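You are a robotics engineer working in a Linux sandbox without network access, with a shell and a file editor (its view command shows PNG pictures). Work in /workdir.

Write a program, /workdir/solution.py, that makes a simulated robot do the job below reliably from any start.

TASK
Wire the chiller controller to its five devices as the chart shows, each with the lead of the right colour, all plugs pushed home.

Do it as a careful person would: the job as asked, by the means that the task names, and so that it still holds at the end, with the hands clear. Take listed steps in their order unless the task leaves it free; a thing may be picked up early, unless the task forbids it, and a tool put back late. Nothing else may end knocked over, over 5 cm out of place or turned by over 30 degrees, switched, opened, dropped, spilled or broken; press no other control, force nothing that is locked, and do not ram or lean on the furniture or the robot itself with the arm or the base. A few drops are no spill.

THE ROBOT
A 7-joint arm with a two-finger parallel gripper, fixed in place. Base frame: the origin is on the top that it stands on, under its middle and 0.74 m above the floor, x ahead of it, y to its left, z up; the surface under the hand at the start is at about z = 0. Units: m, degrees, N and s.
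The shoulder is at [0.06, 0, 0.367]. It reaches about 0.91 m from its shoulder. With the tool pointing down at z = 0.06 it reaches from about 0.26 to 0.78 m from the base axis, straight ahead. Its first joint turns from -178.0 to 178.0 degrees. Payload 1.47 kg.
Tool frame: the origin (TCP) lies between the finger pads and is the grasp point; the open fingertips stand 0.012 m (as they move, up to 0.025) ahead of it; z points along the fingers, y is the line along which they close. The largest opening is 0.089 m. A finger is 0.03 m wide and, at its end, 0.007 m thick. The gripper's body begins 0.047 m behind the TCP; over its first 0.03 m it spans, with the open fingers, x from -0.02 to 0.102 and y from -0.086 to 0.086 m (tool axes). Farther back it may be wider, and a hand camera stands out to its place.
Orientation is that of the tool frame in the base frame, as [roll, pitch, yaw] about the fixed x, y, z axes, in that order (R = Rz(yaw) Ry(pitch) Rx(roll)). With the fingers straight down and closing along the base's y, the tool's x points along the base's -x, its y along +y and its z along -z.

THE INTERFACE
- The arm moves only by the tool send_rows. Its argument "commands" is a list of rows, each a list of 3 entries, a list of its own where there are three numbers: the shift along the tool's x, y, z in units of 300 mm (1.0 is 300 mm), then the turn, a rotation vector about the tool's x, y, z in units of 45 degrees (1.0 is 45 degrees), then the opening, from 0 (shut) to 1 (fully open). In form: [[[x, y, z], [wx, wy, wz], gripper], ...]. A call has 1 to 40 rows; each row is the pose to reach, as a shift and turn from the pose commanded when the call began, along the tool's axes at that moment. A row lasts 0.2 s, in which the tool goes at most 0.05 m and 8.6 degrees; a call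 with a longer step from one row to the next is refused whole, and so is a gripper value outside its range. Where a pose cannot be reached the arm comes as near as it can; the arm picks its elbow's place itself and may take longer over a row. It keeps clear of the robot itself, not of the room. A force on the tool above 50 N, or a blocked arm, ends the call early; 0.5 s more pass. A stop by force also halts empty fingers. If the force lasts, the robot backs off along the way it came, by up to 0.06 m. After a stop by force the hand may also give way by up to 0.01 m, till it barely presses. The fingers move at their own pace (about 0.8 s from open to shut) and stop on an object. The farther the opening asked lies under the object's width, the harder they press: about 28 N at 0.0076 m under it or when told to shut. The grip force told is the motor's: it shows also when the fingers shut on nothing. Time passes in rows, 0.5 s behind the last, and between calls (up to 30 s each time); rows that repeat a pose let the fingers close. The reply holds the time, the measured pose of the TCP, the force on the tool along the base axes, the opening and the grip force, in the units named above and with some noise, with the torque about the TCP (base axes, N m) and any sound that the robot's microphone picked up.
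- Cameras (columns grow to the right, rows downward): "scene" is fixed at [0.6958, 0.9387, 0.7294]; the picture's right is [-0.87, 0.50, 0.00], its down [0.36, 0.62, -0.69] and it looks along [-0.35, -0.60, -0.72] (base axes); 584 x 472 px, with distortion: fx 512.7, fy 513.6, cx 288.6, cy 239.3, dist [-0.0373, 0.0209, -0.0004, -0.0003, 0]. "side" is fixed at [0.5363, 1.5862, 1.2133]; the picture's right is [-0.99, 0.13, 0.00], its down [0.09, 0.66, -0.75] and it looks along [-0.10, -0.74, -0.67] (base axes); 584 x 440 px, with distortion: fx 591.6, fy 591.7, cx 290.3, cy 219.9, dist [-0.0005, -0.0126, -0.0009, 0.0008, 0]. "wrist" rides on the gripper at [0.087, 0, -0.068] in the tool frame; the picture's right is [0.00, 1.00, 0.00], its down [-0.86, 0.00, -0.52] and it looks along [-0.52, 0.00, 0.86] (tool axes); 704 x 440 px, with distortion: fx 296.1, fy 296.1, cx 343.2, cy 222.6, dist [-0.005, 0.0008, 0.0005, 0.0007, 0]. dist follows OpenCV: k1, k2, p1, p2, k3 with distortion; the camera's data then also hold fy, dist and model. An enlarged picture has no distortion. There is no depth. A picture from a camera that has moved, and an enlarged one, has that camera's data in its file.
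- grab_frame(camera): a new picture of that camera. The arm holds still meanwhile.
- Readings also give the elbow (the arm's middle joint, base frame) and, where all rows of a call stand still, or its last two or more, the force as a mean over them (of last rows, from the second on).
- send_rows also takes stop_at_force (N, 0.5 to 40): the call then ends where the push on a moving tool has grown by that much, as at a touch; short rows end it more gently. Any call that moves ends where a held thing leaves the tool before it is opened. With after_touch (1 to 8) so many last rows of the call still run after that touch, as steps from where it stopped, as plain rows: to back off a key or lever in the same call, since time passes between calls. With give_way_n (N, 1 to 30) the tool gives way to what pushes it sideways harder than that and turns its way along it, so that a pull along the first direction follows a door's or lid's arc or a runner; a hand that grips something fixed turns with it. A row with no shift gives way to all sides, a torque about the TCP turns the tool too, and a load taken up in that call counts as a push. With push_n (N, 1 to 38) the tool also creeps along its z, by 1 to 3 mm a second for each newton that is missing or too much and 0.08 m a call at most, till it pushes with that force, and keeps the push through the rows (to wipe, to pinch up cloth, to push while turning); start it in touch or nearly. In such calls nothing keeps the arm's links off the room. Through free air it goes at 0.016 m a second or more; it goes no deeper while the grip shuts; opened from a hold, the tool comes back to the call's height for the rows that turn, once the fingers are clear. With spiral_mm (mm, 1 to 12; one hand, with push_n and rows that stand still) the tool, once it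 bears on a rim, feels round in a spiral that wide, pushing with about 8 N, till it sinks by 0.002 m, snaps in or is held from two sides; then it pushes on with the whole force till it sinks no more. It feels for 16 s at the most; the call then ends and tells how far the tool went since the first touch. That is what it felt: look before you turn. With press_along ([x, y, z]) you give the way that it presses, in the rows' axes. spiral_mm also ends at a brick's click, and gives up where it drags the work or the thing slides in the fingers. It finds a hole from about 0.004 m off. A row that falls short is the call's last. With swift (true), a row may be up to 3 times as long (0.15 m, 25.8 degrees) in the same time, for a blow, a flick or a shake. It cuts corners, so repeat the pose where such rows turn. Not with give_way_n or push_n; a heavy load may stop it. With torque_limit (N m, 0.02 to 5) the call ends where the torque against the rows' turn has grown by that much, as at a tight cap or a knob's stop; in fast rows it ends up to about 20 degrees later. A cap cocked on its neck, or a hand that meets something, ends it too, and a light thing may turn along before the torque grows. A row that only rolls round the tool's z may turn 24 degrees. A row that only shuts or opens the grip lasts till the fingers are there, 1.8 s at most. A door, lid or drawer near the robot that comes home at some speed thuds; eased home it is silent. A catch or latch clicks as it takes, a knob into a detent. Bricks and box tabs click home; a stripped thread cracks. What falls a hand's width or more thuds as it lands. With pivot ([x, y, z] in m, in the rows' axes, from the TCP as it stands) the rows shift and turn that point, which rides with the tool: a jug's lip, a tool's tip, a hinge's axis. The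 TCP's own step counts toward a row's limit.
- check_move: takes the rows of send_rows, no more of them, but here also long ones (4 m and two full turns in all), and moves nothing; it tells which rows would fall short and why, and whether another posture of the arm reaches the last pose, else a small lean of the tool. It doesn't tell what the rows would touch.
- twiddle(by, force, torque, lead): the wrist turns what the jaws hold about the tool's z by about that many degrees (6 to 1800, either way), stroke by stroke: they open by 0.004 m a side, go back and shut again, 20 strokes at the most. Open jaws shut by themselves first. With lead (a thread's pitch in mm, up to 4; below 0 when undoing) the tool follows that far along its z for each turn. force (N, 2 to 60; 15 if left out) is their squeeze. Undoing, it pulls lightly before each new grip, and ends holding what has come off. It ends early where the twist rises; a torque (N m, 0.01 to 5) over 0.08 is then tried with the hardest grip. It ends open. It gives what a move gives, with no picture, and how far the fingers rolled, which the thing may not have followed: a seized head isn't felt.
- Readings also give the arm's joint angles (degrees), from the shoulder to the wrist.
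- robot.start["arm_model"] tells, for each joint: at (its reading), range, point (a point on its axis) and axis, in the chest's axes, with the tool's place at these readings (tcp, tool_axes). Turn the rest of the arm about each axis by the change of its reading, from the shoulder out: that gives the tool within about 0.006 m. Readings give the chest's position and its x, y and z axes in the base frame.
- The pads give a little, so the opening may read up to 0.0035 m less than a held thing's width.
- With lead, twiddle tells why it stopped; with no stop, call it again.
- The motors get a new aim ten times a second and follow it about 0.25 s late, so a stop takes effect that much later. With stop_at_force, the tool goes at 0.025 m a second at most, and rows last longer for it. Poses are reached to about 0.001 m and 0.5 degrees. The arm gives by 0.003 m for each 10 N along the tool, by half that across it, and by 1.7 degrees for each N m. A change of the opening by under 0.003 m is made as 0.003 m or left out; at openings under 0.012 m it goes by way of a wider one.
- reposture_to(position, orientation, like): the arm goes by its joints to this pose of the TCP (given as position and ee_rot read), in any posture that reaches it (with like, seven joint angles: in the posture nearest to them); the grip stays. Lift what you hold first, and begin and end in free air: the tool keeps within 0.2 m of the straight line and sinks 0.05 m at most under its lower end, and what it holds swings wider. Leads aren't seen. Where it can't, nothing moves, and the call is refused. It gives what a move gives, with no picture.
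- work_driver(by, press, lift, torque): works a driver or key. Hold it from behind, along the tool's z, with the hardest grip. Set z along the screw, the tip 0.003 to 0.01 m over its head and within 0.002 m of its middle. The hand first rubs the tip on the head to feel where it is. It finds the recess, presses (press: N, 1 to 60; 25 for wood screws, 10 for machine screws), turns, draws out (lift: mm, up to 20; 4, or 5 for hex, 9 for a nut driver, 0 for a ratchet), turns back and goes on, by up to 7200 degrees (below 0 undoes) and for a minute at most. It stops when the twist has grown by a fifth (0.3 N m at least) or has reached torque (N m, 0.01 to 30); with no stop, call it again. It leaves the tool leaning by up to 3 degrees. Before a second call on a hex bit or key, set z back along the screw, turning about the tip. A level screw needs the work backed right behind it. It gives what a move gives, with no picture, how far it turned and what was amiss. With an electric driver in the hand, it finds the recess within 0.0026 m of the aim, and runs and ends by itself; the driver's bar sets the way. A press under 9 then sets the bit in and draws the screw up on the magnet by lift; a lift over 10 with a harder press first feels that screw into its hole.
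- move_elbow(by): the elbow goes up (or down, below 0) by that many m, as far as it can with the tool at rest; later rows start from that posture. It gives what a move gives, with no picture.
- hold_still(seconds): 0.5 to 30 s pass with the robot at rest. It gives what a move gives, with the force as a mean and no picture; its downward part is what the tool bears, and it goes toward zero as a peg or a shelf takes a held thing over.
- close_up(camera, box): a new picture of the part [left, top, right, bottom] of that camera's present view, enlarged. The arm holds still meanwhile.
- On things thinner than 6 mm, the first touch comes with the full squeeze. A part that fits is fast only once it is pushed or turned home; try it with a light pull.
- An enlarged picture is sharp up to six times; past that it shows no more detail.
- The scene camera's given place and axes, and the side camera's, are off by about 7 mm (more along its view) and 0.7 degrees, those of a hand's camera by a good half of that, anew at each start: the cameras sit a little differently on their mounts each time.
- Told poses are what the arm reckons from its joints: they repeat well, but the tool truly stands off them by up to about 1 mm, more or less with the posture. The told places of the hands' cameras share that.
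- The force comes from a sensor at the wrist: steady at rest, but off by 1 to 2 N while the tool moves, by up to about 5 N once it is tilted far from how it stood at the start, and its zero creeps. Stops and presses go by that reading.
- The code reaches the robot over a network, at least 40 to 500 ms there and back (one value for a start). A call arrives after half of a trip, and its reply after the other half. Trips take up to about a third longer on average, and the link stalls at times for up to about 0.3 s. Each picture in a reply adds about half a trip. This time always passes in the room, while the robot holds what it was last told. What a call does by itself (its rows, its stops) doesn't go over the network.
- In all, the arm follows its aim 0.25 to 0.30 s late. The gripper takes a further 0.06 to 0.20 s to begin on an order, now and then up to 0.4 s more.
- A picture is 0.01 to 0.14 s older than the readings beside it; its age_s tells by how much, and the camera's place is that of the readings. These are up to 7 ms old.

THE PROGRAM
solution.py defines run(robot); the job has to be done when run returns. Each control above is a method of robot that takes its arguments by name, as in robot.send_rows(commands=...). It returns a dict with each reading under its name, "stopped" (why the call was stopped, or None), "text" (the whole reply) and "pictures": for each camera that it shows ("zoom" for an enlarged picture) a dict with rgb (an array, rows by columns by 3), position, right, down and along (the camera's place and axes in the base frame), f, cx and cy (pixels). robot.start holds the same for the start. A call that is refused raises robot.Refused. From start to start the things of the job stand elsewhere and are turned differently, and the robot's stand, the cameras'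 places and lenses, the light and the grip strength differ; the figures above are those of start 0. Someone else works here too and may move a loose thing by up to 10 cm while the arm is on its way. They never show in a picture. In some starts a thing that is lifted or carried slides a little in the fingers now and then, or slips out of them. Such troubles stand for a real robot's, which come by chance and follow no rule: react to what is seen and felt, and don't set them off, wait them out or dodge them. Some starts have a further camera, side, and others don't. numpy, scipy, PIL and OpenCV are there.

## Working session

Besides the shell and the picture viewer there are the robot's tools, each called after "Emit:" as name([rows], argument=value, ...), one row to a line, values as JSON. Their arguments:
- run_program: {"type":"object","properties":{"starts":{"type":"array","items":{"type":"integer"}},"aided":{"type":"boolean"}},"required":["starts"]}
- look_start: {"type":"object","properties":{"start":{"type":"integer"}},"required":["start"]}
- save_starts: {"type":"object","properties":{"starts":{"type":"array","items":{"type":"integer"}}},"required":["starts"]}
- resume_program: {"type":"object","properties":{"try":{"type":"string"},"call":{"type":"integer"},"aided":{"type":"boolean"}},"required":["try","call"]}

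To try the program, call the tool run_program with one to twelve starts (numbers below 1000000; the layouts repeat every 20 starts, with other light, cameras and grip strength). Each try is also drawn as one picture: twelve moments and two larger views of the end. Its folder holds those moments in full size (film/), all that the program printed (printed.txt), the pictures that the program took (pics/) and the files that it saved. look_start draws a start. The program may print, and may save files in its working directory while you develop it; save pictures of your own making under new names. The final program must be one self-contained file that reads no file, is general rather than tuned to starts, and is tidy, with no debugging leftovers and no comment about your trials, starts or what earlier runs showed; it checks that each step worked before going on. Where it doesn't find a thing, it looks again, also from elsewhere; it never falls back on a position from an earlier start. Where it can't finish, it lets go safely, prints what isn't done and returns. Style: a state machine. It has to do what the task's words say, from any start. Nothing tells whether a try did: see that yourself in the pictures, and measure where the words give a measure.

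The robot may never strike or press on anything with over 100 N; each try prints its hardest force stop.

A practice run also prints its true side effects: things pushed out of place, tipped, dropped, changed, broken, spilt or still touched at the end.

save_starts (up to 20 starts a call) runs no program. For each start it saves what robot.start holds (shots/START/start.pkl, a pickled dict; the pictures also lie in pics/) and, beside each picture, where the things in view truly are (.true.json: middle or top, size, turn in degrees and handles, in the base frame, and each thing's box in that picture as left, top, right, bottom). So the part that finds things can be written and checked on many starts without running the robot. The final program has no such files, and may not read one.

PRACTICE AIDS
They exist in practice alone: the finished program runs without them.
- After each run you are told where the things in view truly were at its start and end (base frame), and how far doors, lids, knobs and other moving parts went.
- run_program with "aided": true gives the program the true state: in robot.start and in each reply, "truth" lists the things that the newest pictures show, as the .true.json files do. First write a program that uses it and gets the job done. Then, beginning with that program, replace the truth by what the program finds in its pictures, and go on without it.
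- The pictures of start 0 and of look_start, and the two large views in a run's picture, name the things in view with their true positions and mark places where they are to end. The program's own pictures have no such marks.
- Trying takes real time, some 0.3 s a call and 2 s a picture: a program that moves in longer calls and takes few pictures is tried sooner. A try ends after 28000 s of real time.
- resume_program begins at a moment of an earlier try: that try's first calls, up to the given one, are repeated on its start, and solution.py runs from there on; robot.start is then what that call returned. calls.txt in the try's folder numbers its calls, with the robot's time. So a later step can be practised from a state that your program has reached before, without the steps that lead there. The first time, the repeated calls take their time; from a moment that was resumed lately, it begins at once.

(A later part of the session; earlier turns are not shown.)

View /workdir/tmp/scenes0.png

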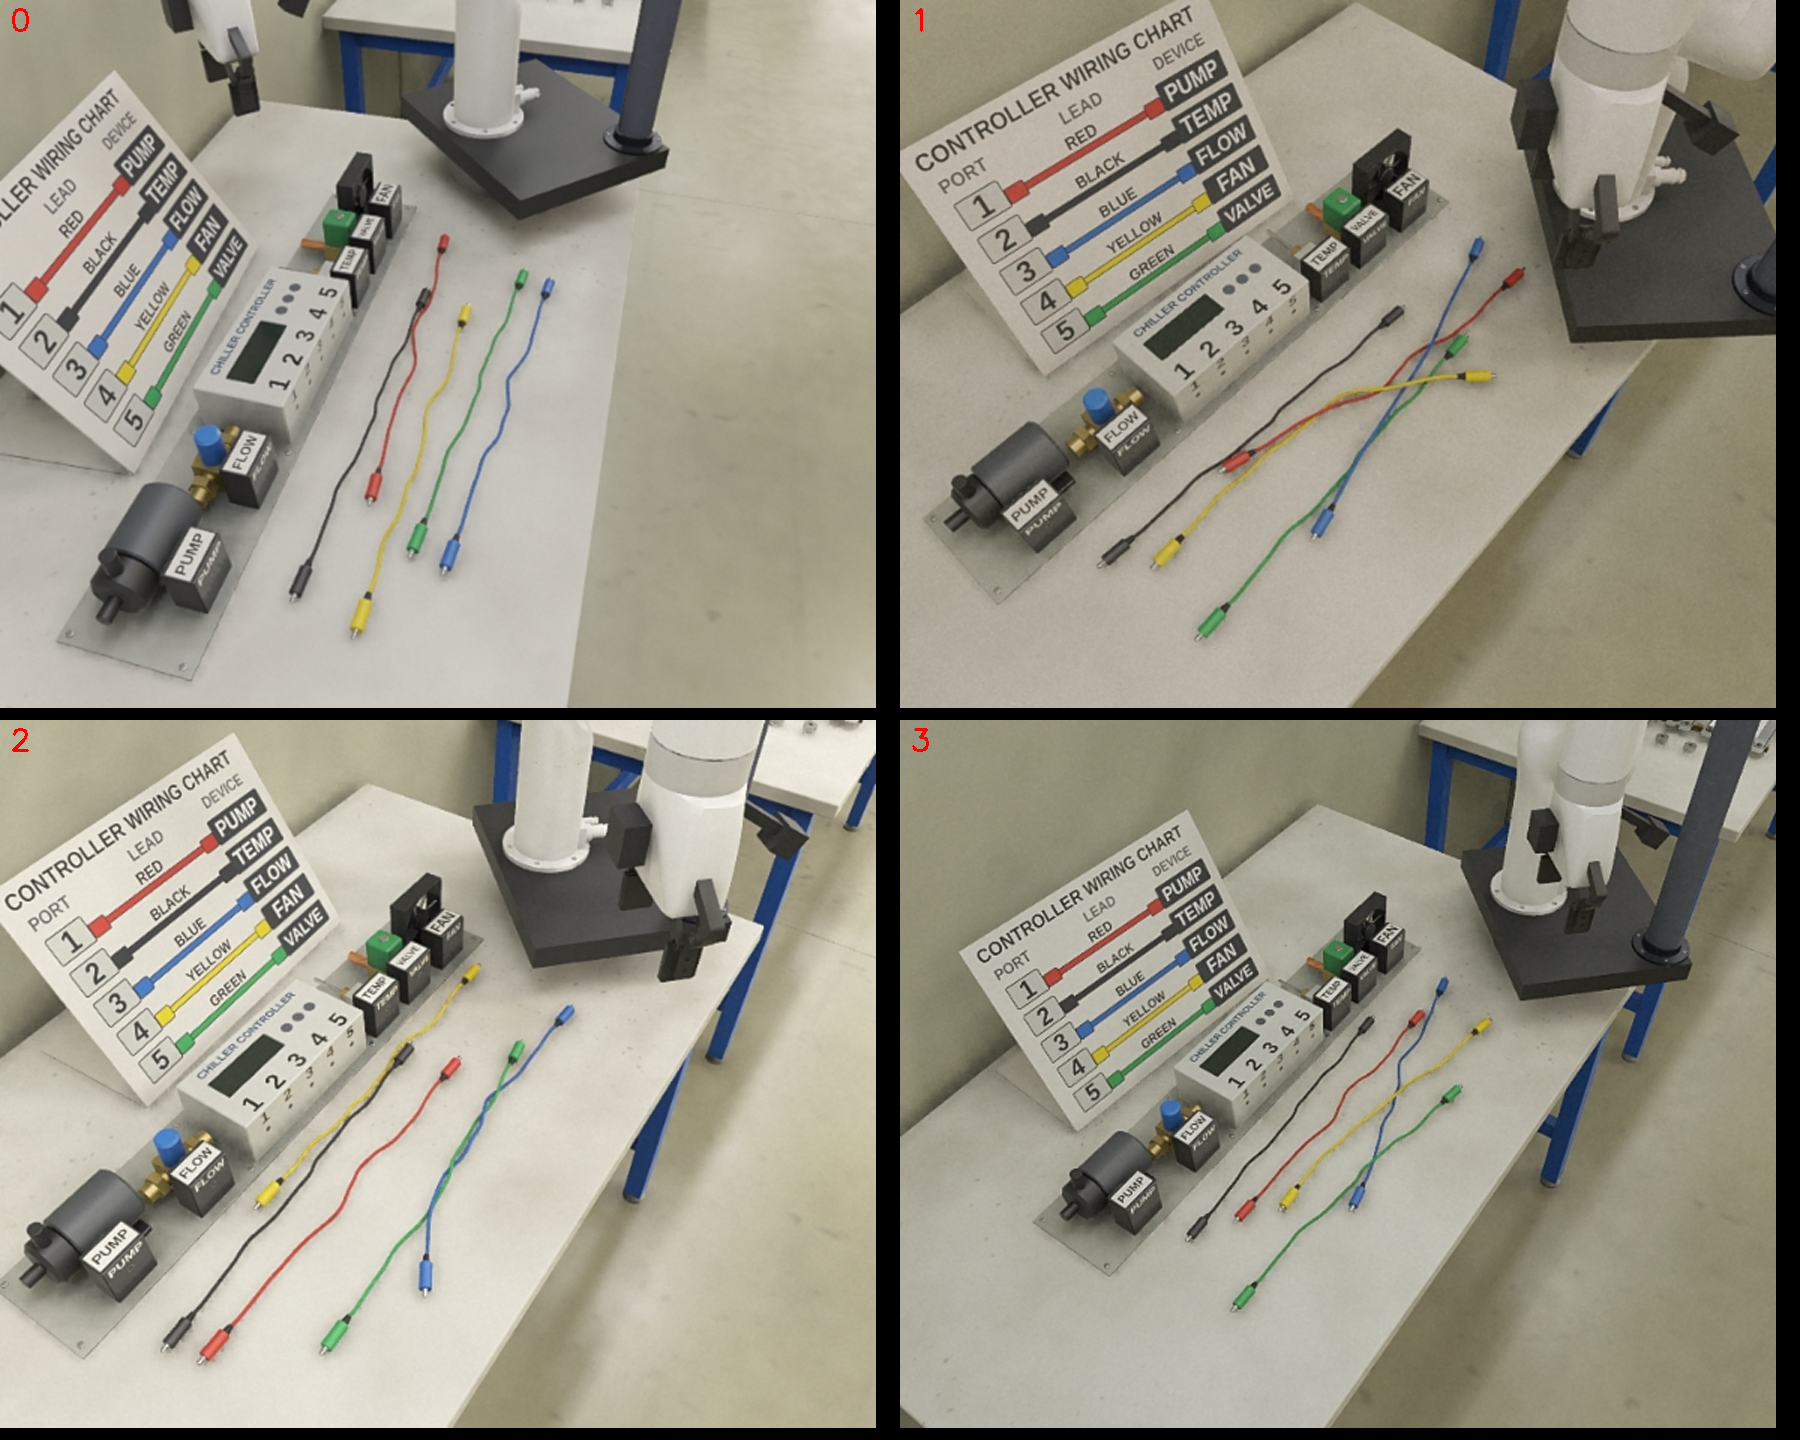

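View /workdir/tmp/scenes1.png

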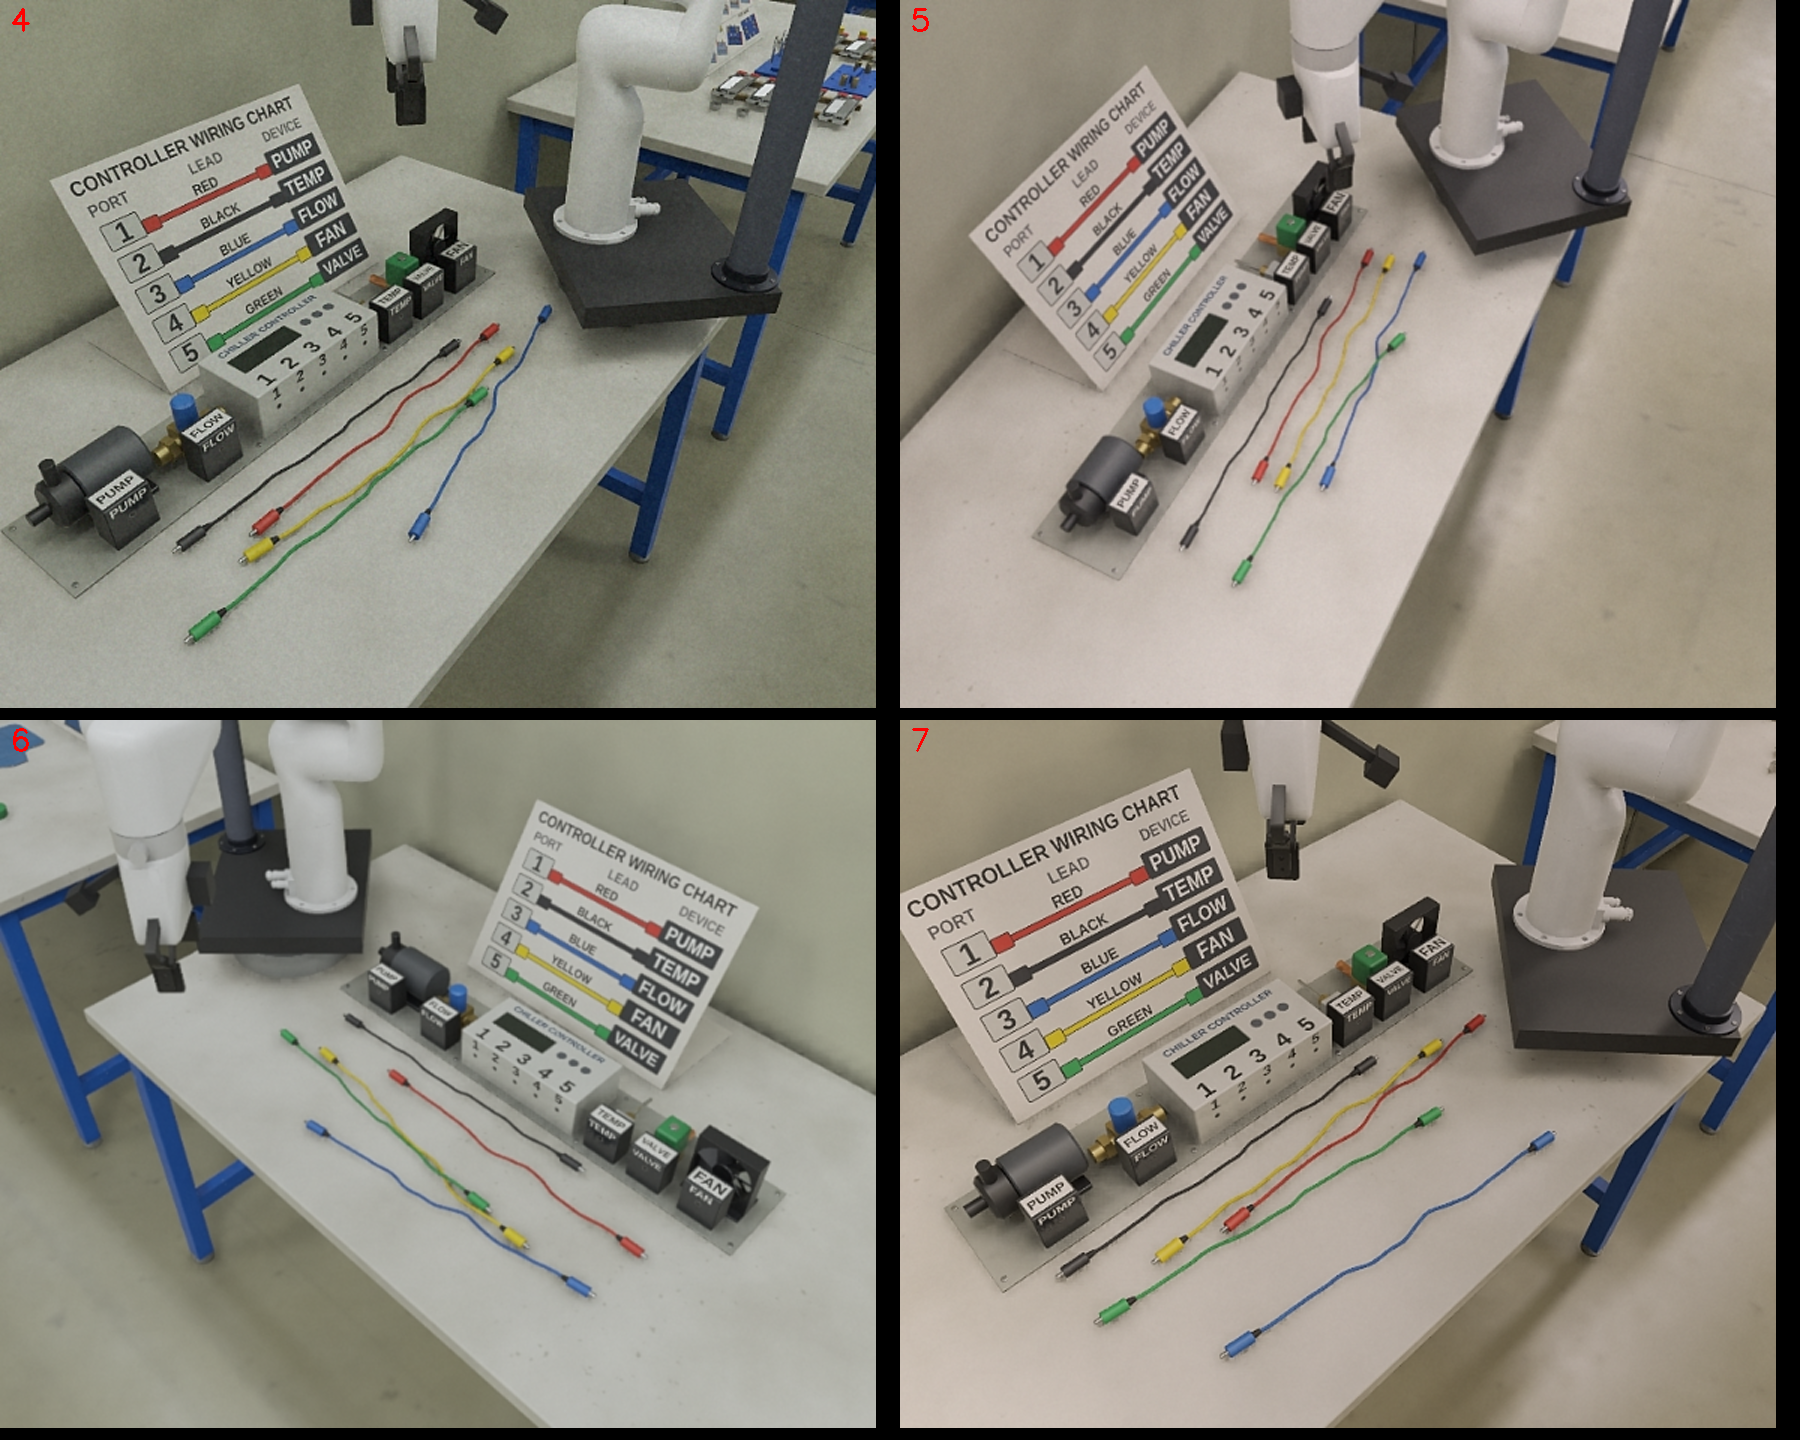

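View /workdir/tmp/scenes2.png

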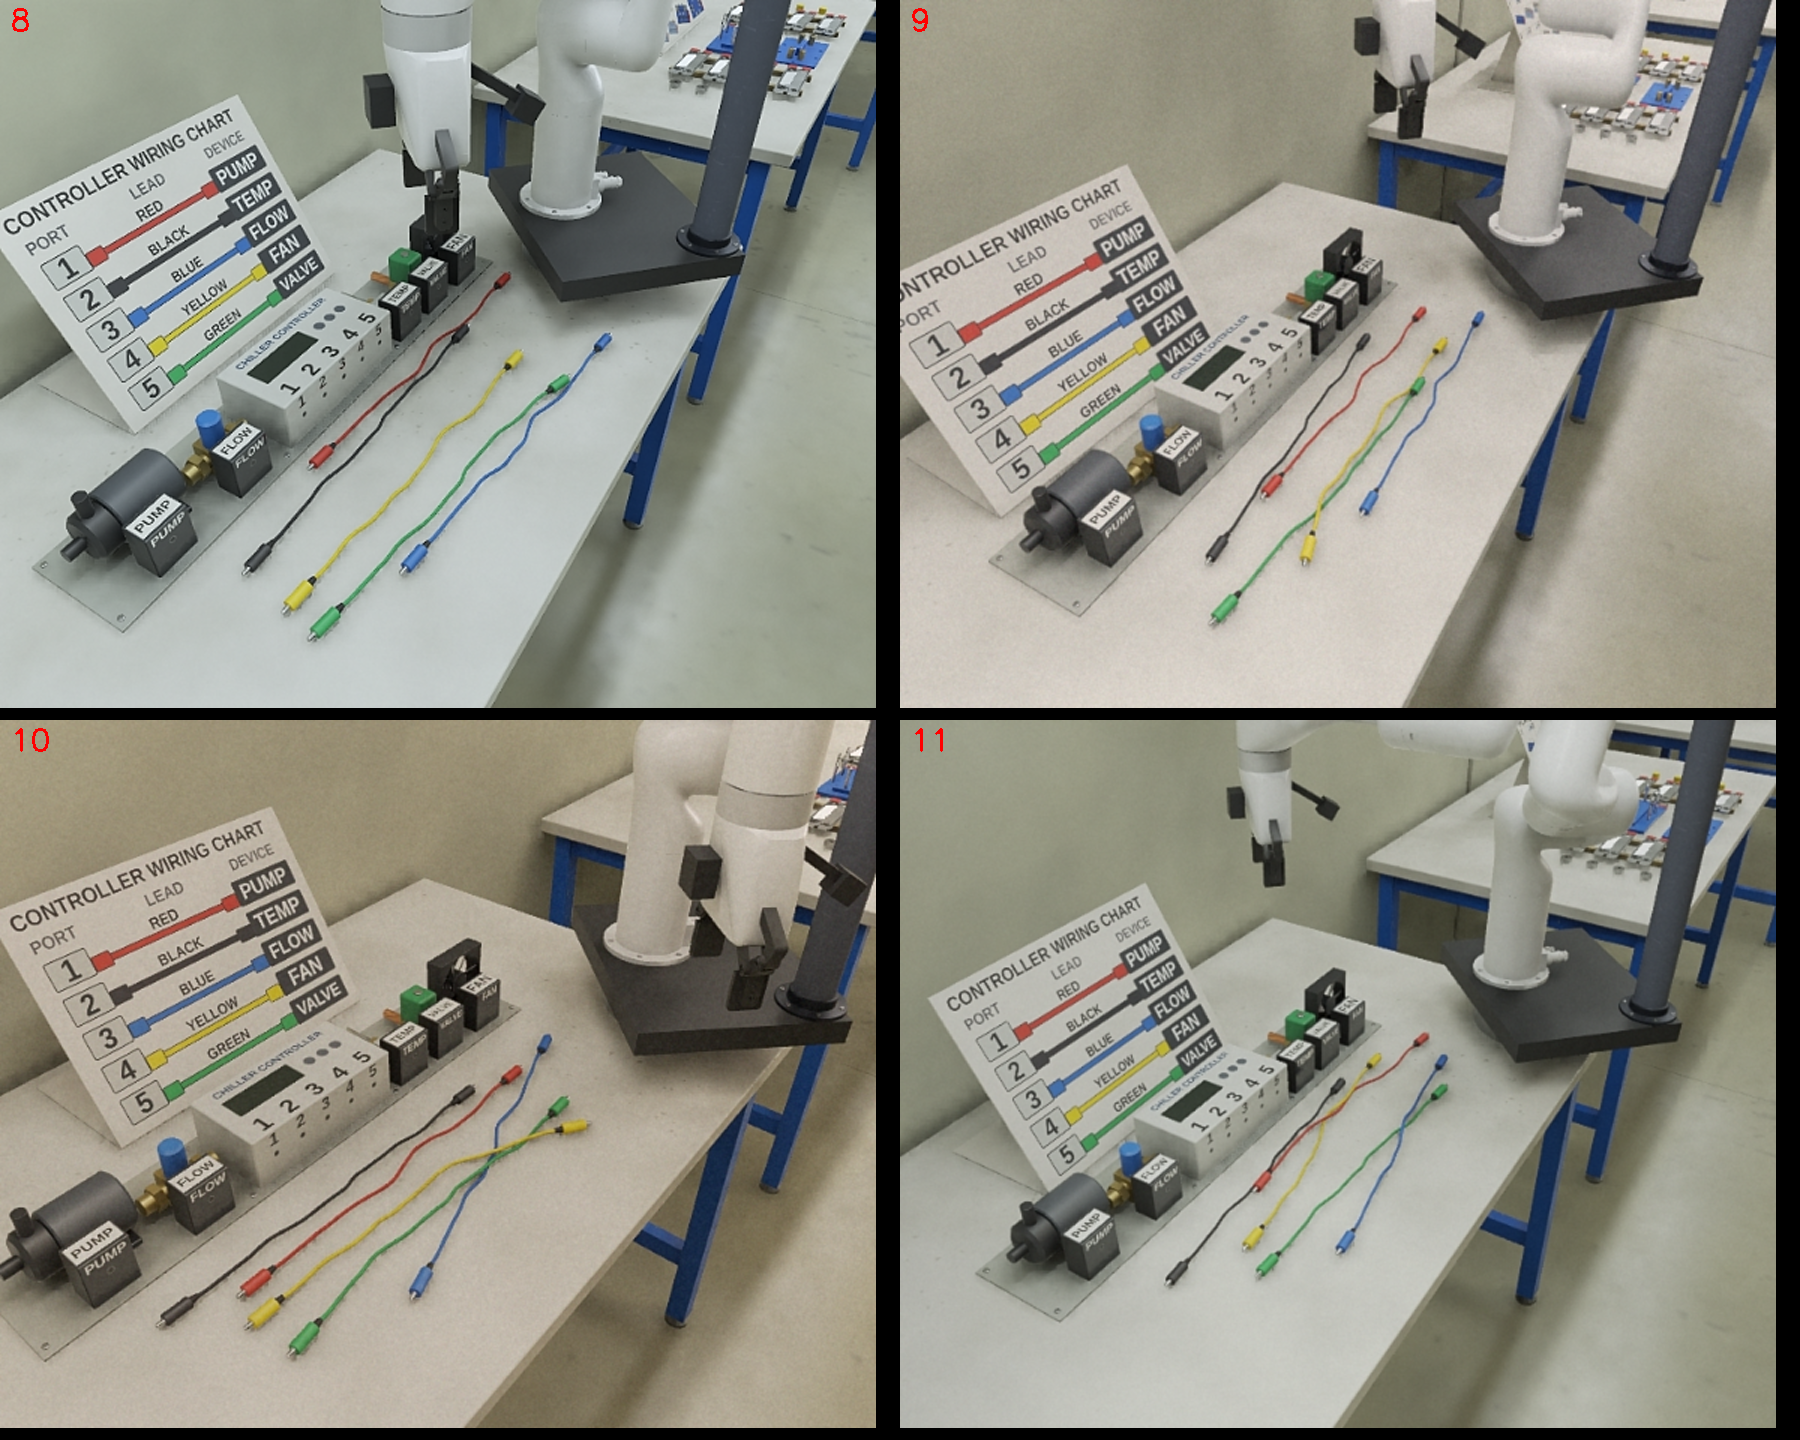

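View /workdir/tmp/scenes3.png

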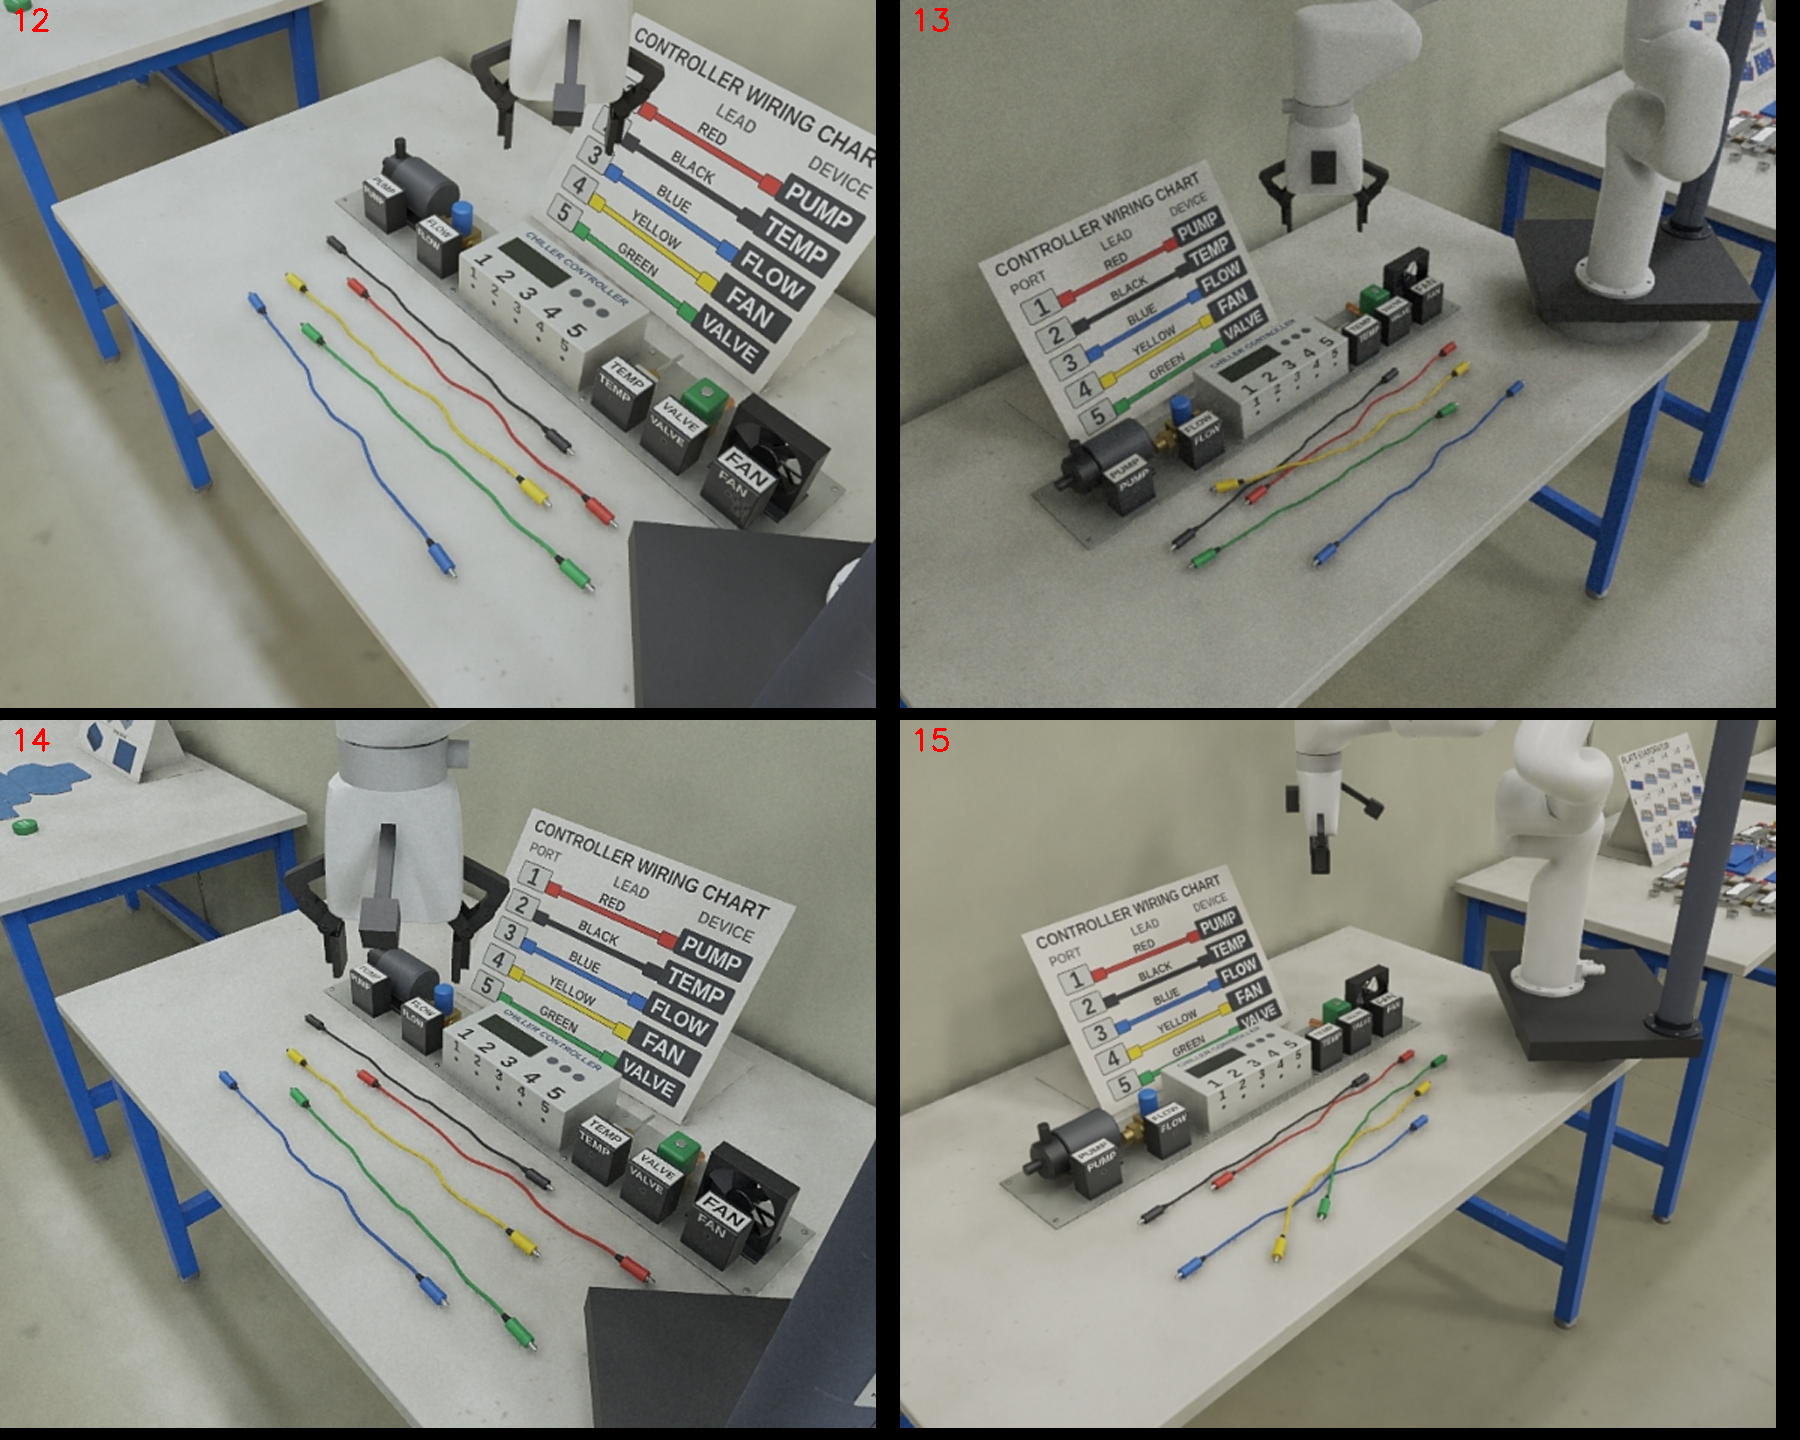

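View /workdir/tmp/scenes4.png

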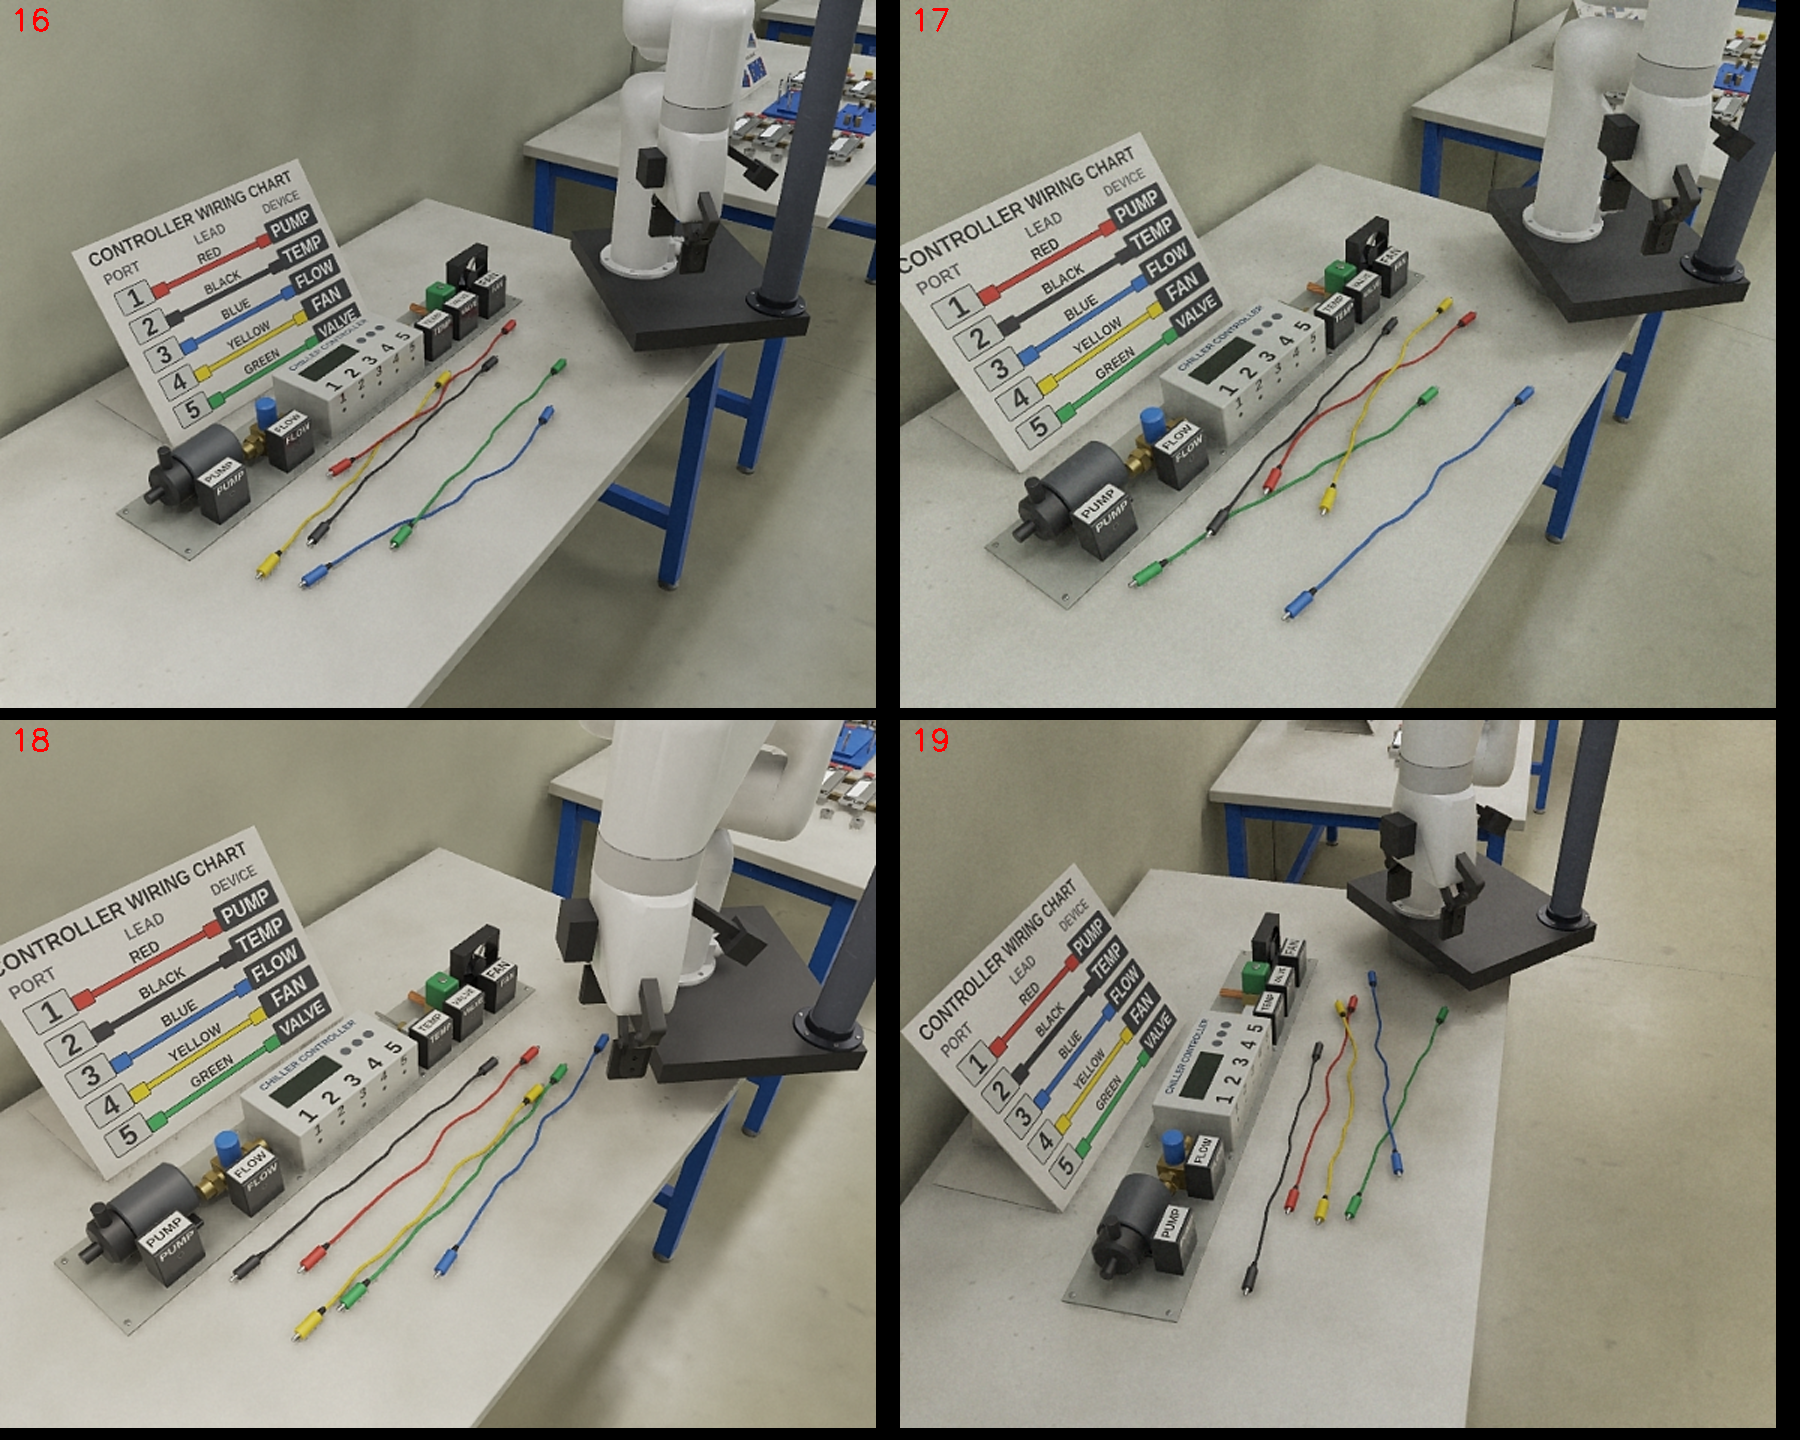

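```bash
cd /workdir; python3 -c "
import json,numpy as np,pickle
for s in range(20):
    T={}
    for c in ['scene','side','wrist']:
        for t in json.load(open(f'shots/{s}/pics/000_{c}.true.json'))['things']:
            T[(t['name'],tuple(t['centre']))]=t
    ch=[t for t in T.values() if 'chart' in t['name']][0]
    print(s,'chart',ch['centre'],ch['yaw'],set(k[0] for k in T if 'plug' not in k[0] and 'lead' not in k[0]))
    for col in ['red','black','blue','yellow','green']:
        P=[t for t in T.values() if t['name']==col+' plug']
        print('   ',col,[(p['centre'],p['yaw'],p['tilt'],round(float(np.hypot(*p['centre'][:2])),2)) for p in P], round(float(np.linalg.norm(np.subtract(P[0]['centre'],P[-1]['centre']))),3))
" | cut -c1-170
```

```text
0 chart [0.664, 0.102, 0.133] -130.0 {'wiring chart'}
    red [([0.502, 0.475, 0.007], -40.0, 90, 0.69), ([0.216, 0.141, 0.007], -40.0, 90, 0.26)] 0.44
    black [([0.617, 0.538, 0.007], -46.0, 90, 0.82), ([0.302, 0.232, 0.007], 133.0, 90, 0.38)] 0.439
    blue [([0.473, 0.588, 0.007], 130.0, 90, 0.75), ([0.141, 0.3, 0.007], -49.0, 90, 0.33)] 0.44
    yellow [([0.581, 0.601, 0.007], 135.0, 90, 0.84), ([0.271, 0.29, 0.007], -45.0, 90, 0.4)] 0.439
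    green [([0.492, 0.554, 0.007], -49.0, 90, 0.74), ([0.161, 0.265, 0.007], 131.0, 90, 0.31)] 0.439Traceback (most recent call last):
  File "<string>", line 8, in <module>
    ch=[t for t in T.values() if 'chart' in t['name']][0]
       ~~~~~~~~~~~~~~~~~~~~~~~~~~~~~~~~~~~~~~~~~~~~~~~^^^
IndexError: list index out of range
```

```bash
cd /workdir; python3 -c "
import json,numpy as np,pickle
for s in range(20):
    T={}
    for c in ['scene','side','wrist']:
        for t in json.load(open(f'shots/{s}/pics/000_{c}.true.json'))['things']:
            T[(t['name'],tuple(t['centre']))]=t
    print(s,[(t['name'],t['centre'],t.get('yaw')) for t in T.values() if 'plug' not in t['name'] and 'lead' not in t['name']])
    out=''
    for col in ['red','black','blue','yellow','green']:
        P=[t for t in T.values() if t['name']==col+' plug']
        out+=' '+col[:3]+' '+' '.join('(%.2f %.2f %.3f r%.2f)'%(*p['centre'],np.hypot(*p['centre'][:2])) for p in P)
    print(out)
" 
```

```text
0 [('wiring chart', [0.664, 0.102, 0.133], -130.0)]
 red (0.50 0.47 0.007 r0.69) (0.22 0.14 0.007 r0.26) bla (0.62 0.54 0.007 r0.82) (0.30 0.23 0.007 r0.38) blu (0.47 0.59 0.007 r0.75) (0.14 0.30 0.007 r0.33) yel (0.58 0.60 0.007 r0.84) (0.27 0.29 0.007 r0.40) gre (0.49 0.55 0.007 r0.74) (0.16 0.27 0.007 r0.31)
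1 []
 red (0.53 0.32 0.007 r0.62) (0.17 0.07 0.007 r0.18) bla (0.66 0.42 0.007 r0.78) (0.33 0.12 0.007 r0.36) blu (0.43 0.40 0.007 r0.59) (0.21 0.02 0.007 r0.21) yel (0.60 0.42 0.007 r0.74) (0.24 0.22 0.008 r0.32) gre (0.55 0.50 0.007 r0.75) (0.26 0.17 0.007 r0.31)
2 []
 red (0.58 0.63 0.007 r0.85) (0.27 0.31 0.007 r0.41) bla (0.61 0.60 0.007 r0.86) (0.32 0.28 0.007 r0.42) blu (0.36 0.59 0.007 r0.69) (0.10 0.25 0.007 r0.27) yel (0.51 0.46 0.007 r0.69) (0.20 0.14 0.007 r0.25) gre (0.46 0.64 0.007 r0.79) (0.18 0.30 0.007 r0.35)
3 []
 red (0.60 0.48 0.007 r0.76) (0.28 0.17 0.007 r0.33) bla (0.66 0.49 0.007 r0.83) (0.37 0.17 0.007 r0.40) blu (0.44 0.48 0.007 r0.66) (0.23 0.10 0.007 r0.25) yel (0.54 0.47 0.007 r0.71) (0.19 0.20 0.007 r0.27) gre (0.61 0.60 0.007 r0.86) (0.27 0.33 0.007 r0.43)
4 [('wiring chart', [0.601, -0.016, 0.133], -136.0)]
 red (0.55 0.44 0.007 r0.70) (0.24 0.12 0.007 r0.27) bla (0.63 0.45 0.007 r0.78) (0.31 0.15 0.007 r0.34) blu (0.39 0.46 0.007 r0.60) (0.15 0.09 0.007 r0.18) yel (0.56 0.47 0.007 r0.73) (0.23 0.18 0.007 r0.30) gre (0.61 0.56 0.007 r0.83) (0.29 0.26 0.007 r0.39)
5 [('wiring chart', [0.665, 0.02, 0.133], -135.0)]
 red (0.56 0.45 0.007 r0.72) (0.28 0.11 0.007 r0.30) bla (0.68 0.51 0.007 r0.85) (0.38 0.19 0.007 r0.42) blu (0.47 0.49 0.007 r0.68) (0.20 0.14 0.007 r0.25) yel (0.54 0.47 0.007 r0.71) (0.25 0.13 0.007 r0.28) gre (0.62 0.58 0.007 r0.86) (0.30 0.29 0.007 r0.42)
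6 []
 red (0.20 -0.36 0.007 r0.41) (0.51 -0.67 0.007 r0.85) bla (0.12 -0.23 0.007 r0.26) (0.45 -0.53 0.007 r0.69) blu (0.09 -0.47 0.007 r0.47) (0.43 -0.73 0.007 r0.85) yel (0.09 -0.31 0.007 r0.32) (0.36 -0.66 0.007 r0.75) gre (0.02 -0.27 0.007 r0.27) (0.31 -0.60 0.007 r0.68)
7 [('wiring chart', [0.68, 0.101, 0.133], -134.0)]
 red (0.47 0.44 0.007 r0.64) (0.17 0.11 0.007 r0.21) bla (0.64 0.51 0.007 r0.81) (0.32 0.20 0.007 r0.38) blu (0.45 0.59 0.007 r0.74) (0.10 0.31 0.007 r0.33) yel (0.54 0.48 0.007 r0.72) (0.23 0.17 0.007 r0.29) gre (0.58 0.56 0.007 r0.81) (0.24 0.28 0.007 r0.37)
8 []
 red (0.49 0.36 0.007 r0.61) (0.17 0.06 0.007 r0.18) bla (0.57 0.49 0.007 r0.75) (0.27 0.17 0.007 r0.32) blu (0.41 0.53 0.007 r0.67) (0.08 0.24 0.007 r0.26) yel (0.54 0.55 0.007 r0.76) (0.21 0.25 0.007 r0.33) gre (0.51 0.58 0.007 r0.78) (0.17 0.31 0.007 r0.35)
9 []
 red (0.58 0.38 0.007 r0.69) (0.27 0.07 0.007 r0.28) bla (0.66 0.46 0.007 r0.80) (0.38 0.12 0.007 r0.40) blu (0.47 0.44 0.007 r0.64) (0.18 0.11 0.007 r0.21) yel (0.56 0.49 0.007 r0.74) (0.27 0.16 0.007 r0.31) gre (0.66 0.54 0.007 r0.86) (0.34 0.24 0.007 r0.42)
10 []
 red (0.59 0.47 0.007 r0.75) (0.28 0.16 0.007 r0.32) bla (0.66 0.50 0.007 r0.83) (0.35 0.20 0.007 r0.40) blu (0.42 0.49 0.007 r0.65) (0.22 0.10 0.007 r0.24) yel (0.58 0.51 0.007 r0.77) (0.22 0.27 0.007 r0.35) gre (0.54 0.54 0.007 r0.76) (0.23 0.23 0.007 r0.33)
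11 [('wiring chart', [0.749, 0.071, 0.133], -133.0)]
 red (0.55 0.33 0.007 r0.64) (0.22 0.03 0.007 r0.22) bla (0.68 0.47 0.007 r0.82) (0.39 0.13 0.007 r0.41) blu (0.46 0.46 0.007 r0.65) (0.21 0.10 0.007 r0.24) yel (0.58 0.43 0.007 r0.72) (0.32 0.07 0.007 r0.33) gre (0.57 0.48 0.007 r0.74) (0.24 0.18 0.007 r0.30)
12 [('wiring chart', [0.611, 0.111, 0.133], -139.0)]
 red (0.52 0.54 0.007 r0.75) (0.21 0.23 0.007 r0.31) bla (0.60 0.59 0.007 r0.84) (0.29 0.28 0.007 r0.40) blu (0.47 0.67 0.007 r0.82) (0.13 0.39 0.007 r0.41) yel (0.52 0.62 0.007 r0.81) (0.22 0.30 0.007 r0.37) gre (0.43 0.58 0.007 r0.72) (0.13 0.26 0.007 r0.29)
13 [('wiring chart', [0.145, -0.763, 0.133], 139.0)]
 red (0.45 -0.57 0.007 r0.73) (0.12 -0.27 0.007 r0.30) bla (0.53 -0.66 0.007 r0.84) (0.19 -0.37 0.007 r0.42) blu (0.56 -0.47 0.007 r0.73) (0.23 -0.18 0.007 r0.29) yel (0.43 -0.61 0.007 r0.75) (0.18 -0.26 0.007 r0.31) gre (0.56 -0.63 0.007 r0.84) (0.28 -0.29 0.007 r0.40)
14 []
 red (0.53 0.47 0.007 r0.71) (0.23 0.15 0.007 r0.27) bla (0.65 0.57 0.007 r0.87) (0.36 0.25 0.007 r0.43) blu (0.51 0.67 0.007 r0.84) (0.19 0.36 0.007 r0.41) yel (0.56 0.58 0.007 r0.81) (0.26 0.27 0.007 r0.37) gre (0.48 0.56 0.007 r0.74) (0.15 0.27 0.007 r0.31)
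15 [('wiring chart', [0.719, 0.034, 0.133], -133.0)]
 red (0.60 0.42 0.007 r0.73) (0.31 0.09 0.007 r0.32) bla (0.69 0.49 0.007 r0.85) (0.40 0.16 0.007 r0.43) blu (0.63 0.59 0.007 r0.86) (0.31 0.29 0.007 r0.43) yel (0.52 0.56 0.007 r0.77) (0.30 0.19 0.007 r0.35) gre (0.47 0.48 0.007 r0.67) (0.26 0.11 0.007 r0.28)
16 []
 red (0.59 0.33 0.007 r0.67) (0.28 0.02 0.007 r0.28) bla (0.62 0.45 0.007 r0.77) (0.34 0.12 0.007 r0.36) blu (0.63 0.53 0.007 r0.82) (0.28 0.27 0.007 r0.39) yel (0.68 0.50 0.007 r0.85) (0.41 0.15 0.007 r0.44) gre (0.52 0.48 0.007 r0.71) (0.23 0.15 0.007 r0.27)
17 []
 red (0.58 0.37 0.007 r0.69) (0.24 0.10 0.007 r0.26) bla (0.65 0.43 0.011 r0.78) (0.36 0.09 0.007 r0.38) blu (0.57 0.55 0.007 r0.79) (0.22 0.28 0.007 r0.36) yel (0.52 0.41 0.007 r0.66) (0.27 0.06 0.007 r0.27) gre (0.73 0.48 0.007 r0.87) (0.35 0.26 0.007 r0.44)
18 []
 red (0.58 0.40 0.007 r0.70) (0.28 0.08 0.007 r0.29) bla (0.66 0.40 0.007 r0.77) (0.34 0.10 0.007 r0.35) blu (0.43 0.41 0.007 r0.60) (0.17 0.07 0.007 r0.18) yel (0.59 0.48 0.007 r0.76) (0.28 0.16 0.007 r0.33) gre (0.54 0.45 0.007 r0.70) (0.24 0.12 0.007 r0.27)
19 []
 red (0.57 0.39 0.007 r0.69) (0.26 0.07 0.007 r0.27) bla (0.68 0.47 0.007 r0.82) (0.38 0.15 0.007 r0.41) blu (0.42 0.41 0.007 r0.59) (0.19 0.03 0.007 r0.20) yel (0.55 0.42 0.007 r0.69) (0.29 0.08 0.008 r0.30) gre (0.51 0.44 0.007 r0.68) (0.16 0.18 0.007 r0.24)
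```

```bash
mkdir -p /workdir/dev; cd /workdir; cat > dev/explib.py <<'EOF'
import numpy as np, cv2, pickle, time, os
from scipy.spatial.transform import Rotation as Rot

def rot_of(r): return Rot.from_euler('xyz', r['ee_rot'], degrees=True).as_matrix()
def down(heading, lean=0.0):
    """tool down; tool -x along heading (deg); lean>0: fingers lean toward the heading"""
    h=np.radians(heading); a=np.array([np.cos(h),np.sin(h),0.]); z=np.array([0,0,-1.])
    l=np.radians(lean)
    zz=z*np.cos(l)+a*np.sin(l); xx=-a*np.cos(l)+z*np.sin(l)
    return np.column_stack([xx,np.cross(zz,xx),zz])
class Arm:
    def __init__(s,robot):
        s.r=robot; s.last=robot.start; s.g=min(1,robot.start['grip_width']/0.0888); s.n=0; s.log=[]
    @property
    def p(s): return np.array(s.last['position'])
    @property
    def R(s): return rot_of(s.last)
    def rows(s,p,R,g,step=0.04,ang=8):
        d=s.R.T@(np.array(p)-s.p); w=Rot.from_matrix(s.R.T@R).as_rotvec(degrees=True)
        n=int(max(1,np.ceil(np.linalg.norm(d)/step),np.ceil(np.linalg.norm(w)/ang)))
        return [[(d*k/n/0.3).tolist(),(w*k/n/45).tolist(),g] for k in range(1,n+1)]
    def send(s,rows,**k):
        t=time.time(); r=s.r.send_rows(commands=rows,**k); s.last=r
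        print('send',len(rows),k,'t',r['time_s'],'p',r['position'],r['ee_rot'],'F',r['wrist_force'],'w',r['grip_width'],r['grip_force'],'J',r['joint angles'],'stop',r['stopped'],list(r.get('pictures',{})),'%.1fs'%(time.time()-t))
        return r
    def go(s,p,R=None,g=None,step=0.04,hold=1,**k):
        if R is None: R=s.R
        if g is not None: s.g=g
        rows=s.rows(p,R,s.g,step)
        rows=rows+[rows[-1]]*hold
        return s.send(rows[:40],**k)
    def save(s,r,name,tag):
        pic=dict(r['pictures'][name]); pic['tcp']=s.p; pic['R']=s.R; pic['grip']=s.last['grip_width']
        pickle.dump(pic,open(f'{tag}.pkl','wb')); return pic
    def shot(s,tag,cam='wrist'):
        t=time.time(); r=s.r.grab_frame(camera=cam); print('shot',tag,'%.1f'%(time.time()-t)); return s.save(r,cam,tag)
    def zoom(s,tag,box,cam='wrist'):
        t=time.time(); r=s.r.close_up(camera=cam,box=[int(b) for b in box]); p=s.save(r,'zoom',tag); print('zoom',tag,p['rgb'].shape,p['f'],p['cx'],p['cy'],'%.1f'%(time.time()-t)); return p
EOF
cat > dev/e1.py <<'EOF'
def run(robot):
    print(os.getcwd(), os.listdir('.'), os.path.exists('/workdir/dev'))
    a=Arm(robot)
    print([m for m in dir(robot) if not m.startswith('_')])
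    r=a.go([0.40,0.30,0.30],down(-50))
    print(r['text']); print({k:v for k,v in r.items() if k not in('text','pictures')})
    a.shot('a0')
    print(robot.grab_frame(camera='wrist')['text'])
    a.zoom('a0z',[0,0,704,440])
    a.zoom('a0z2',[176,0,528,220])
    a.go([0.43,0.33,0.12],down(-50,15))
    a.shot('a1')
    a.zoom('a1z',[176,60,528,280])
    a.zoom('a1z2',[300,100,400,200])
    a.zoom('s0',[120,170,260,300],'scene')
    a.zoom('s1',[180,350,260,440],'scene')
    print(robot.check_move(commands=[[[0,1.5,0],[0,0,0],1]])['text'])
    print(robot.check_move(commands=[[[0,0.1,0],[0,0,0],1]]))
EOF
cat dev/explib.py dev/e1.py > solution.py
```

```text
(no output)
```

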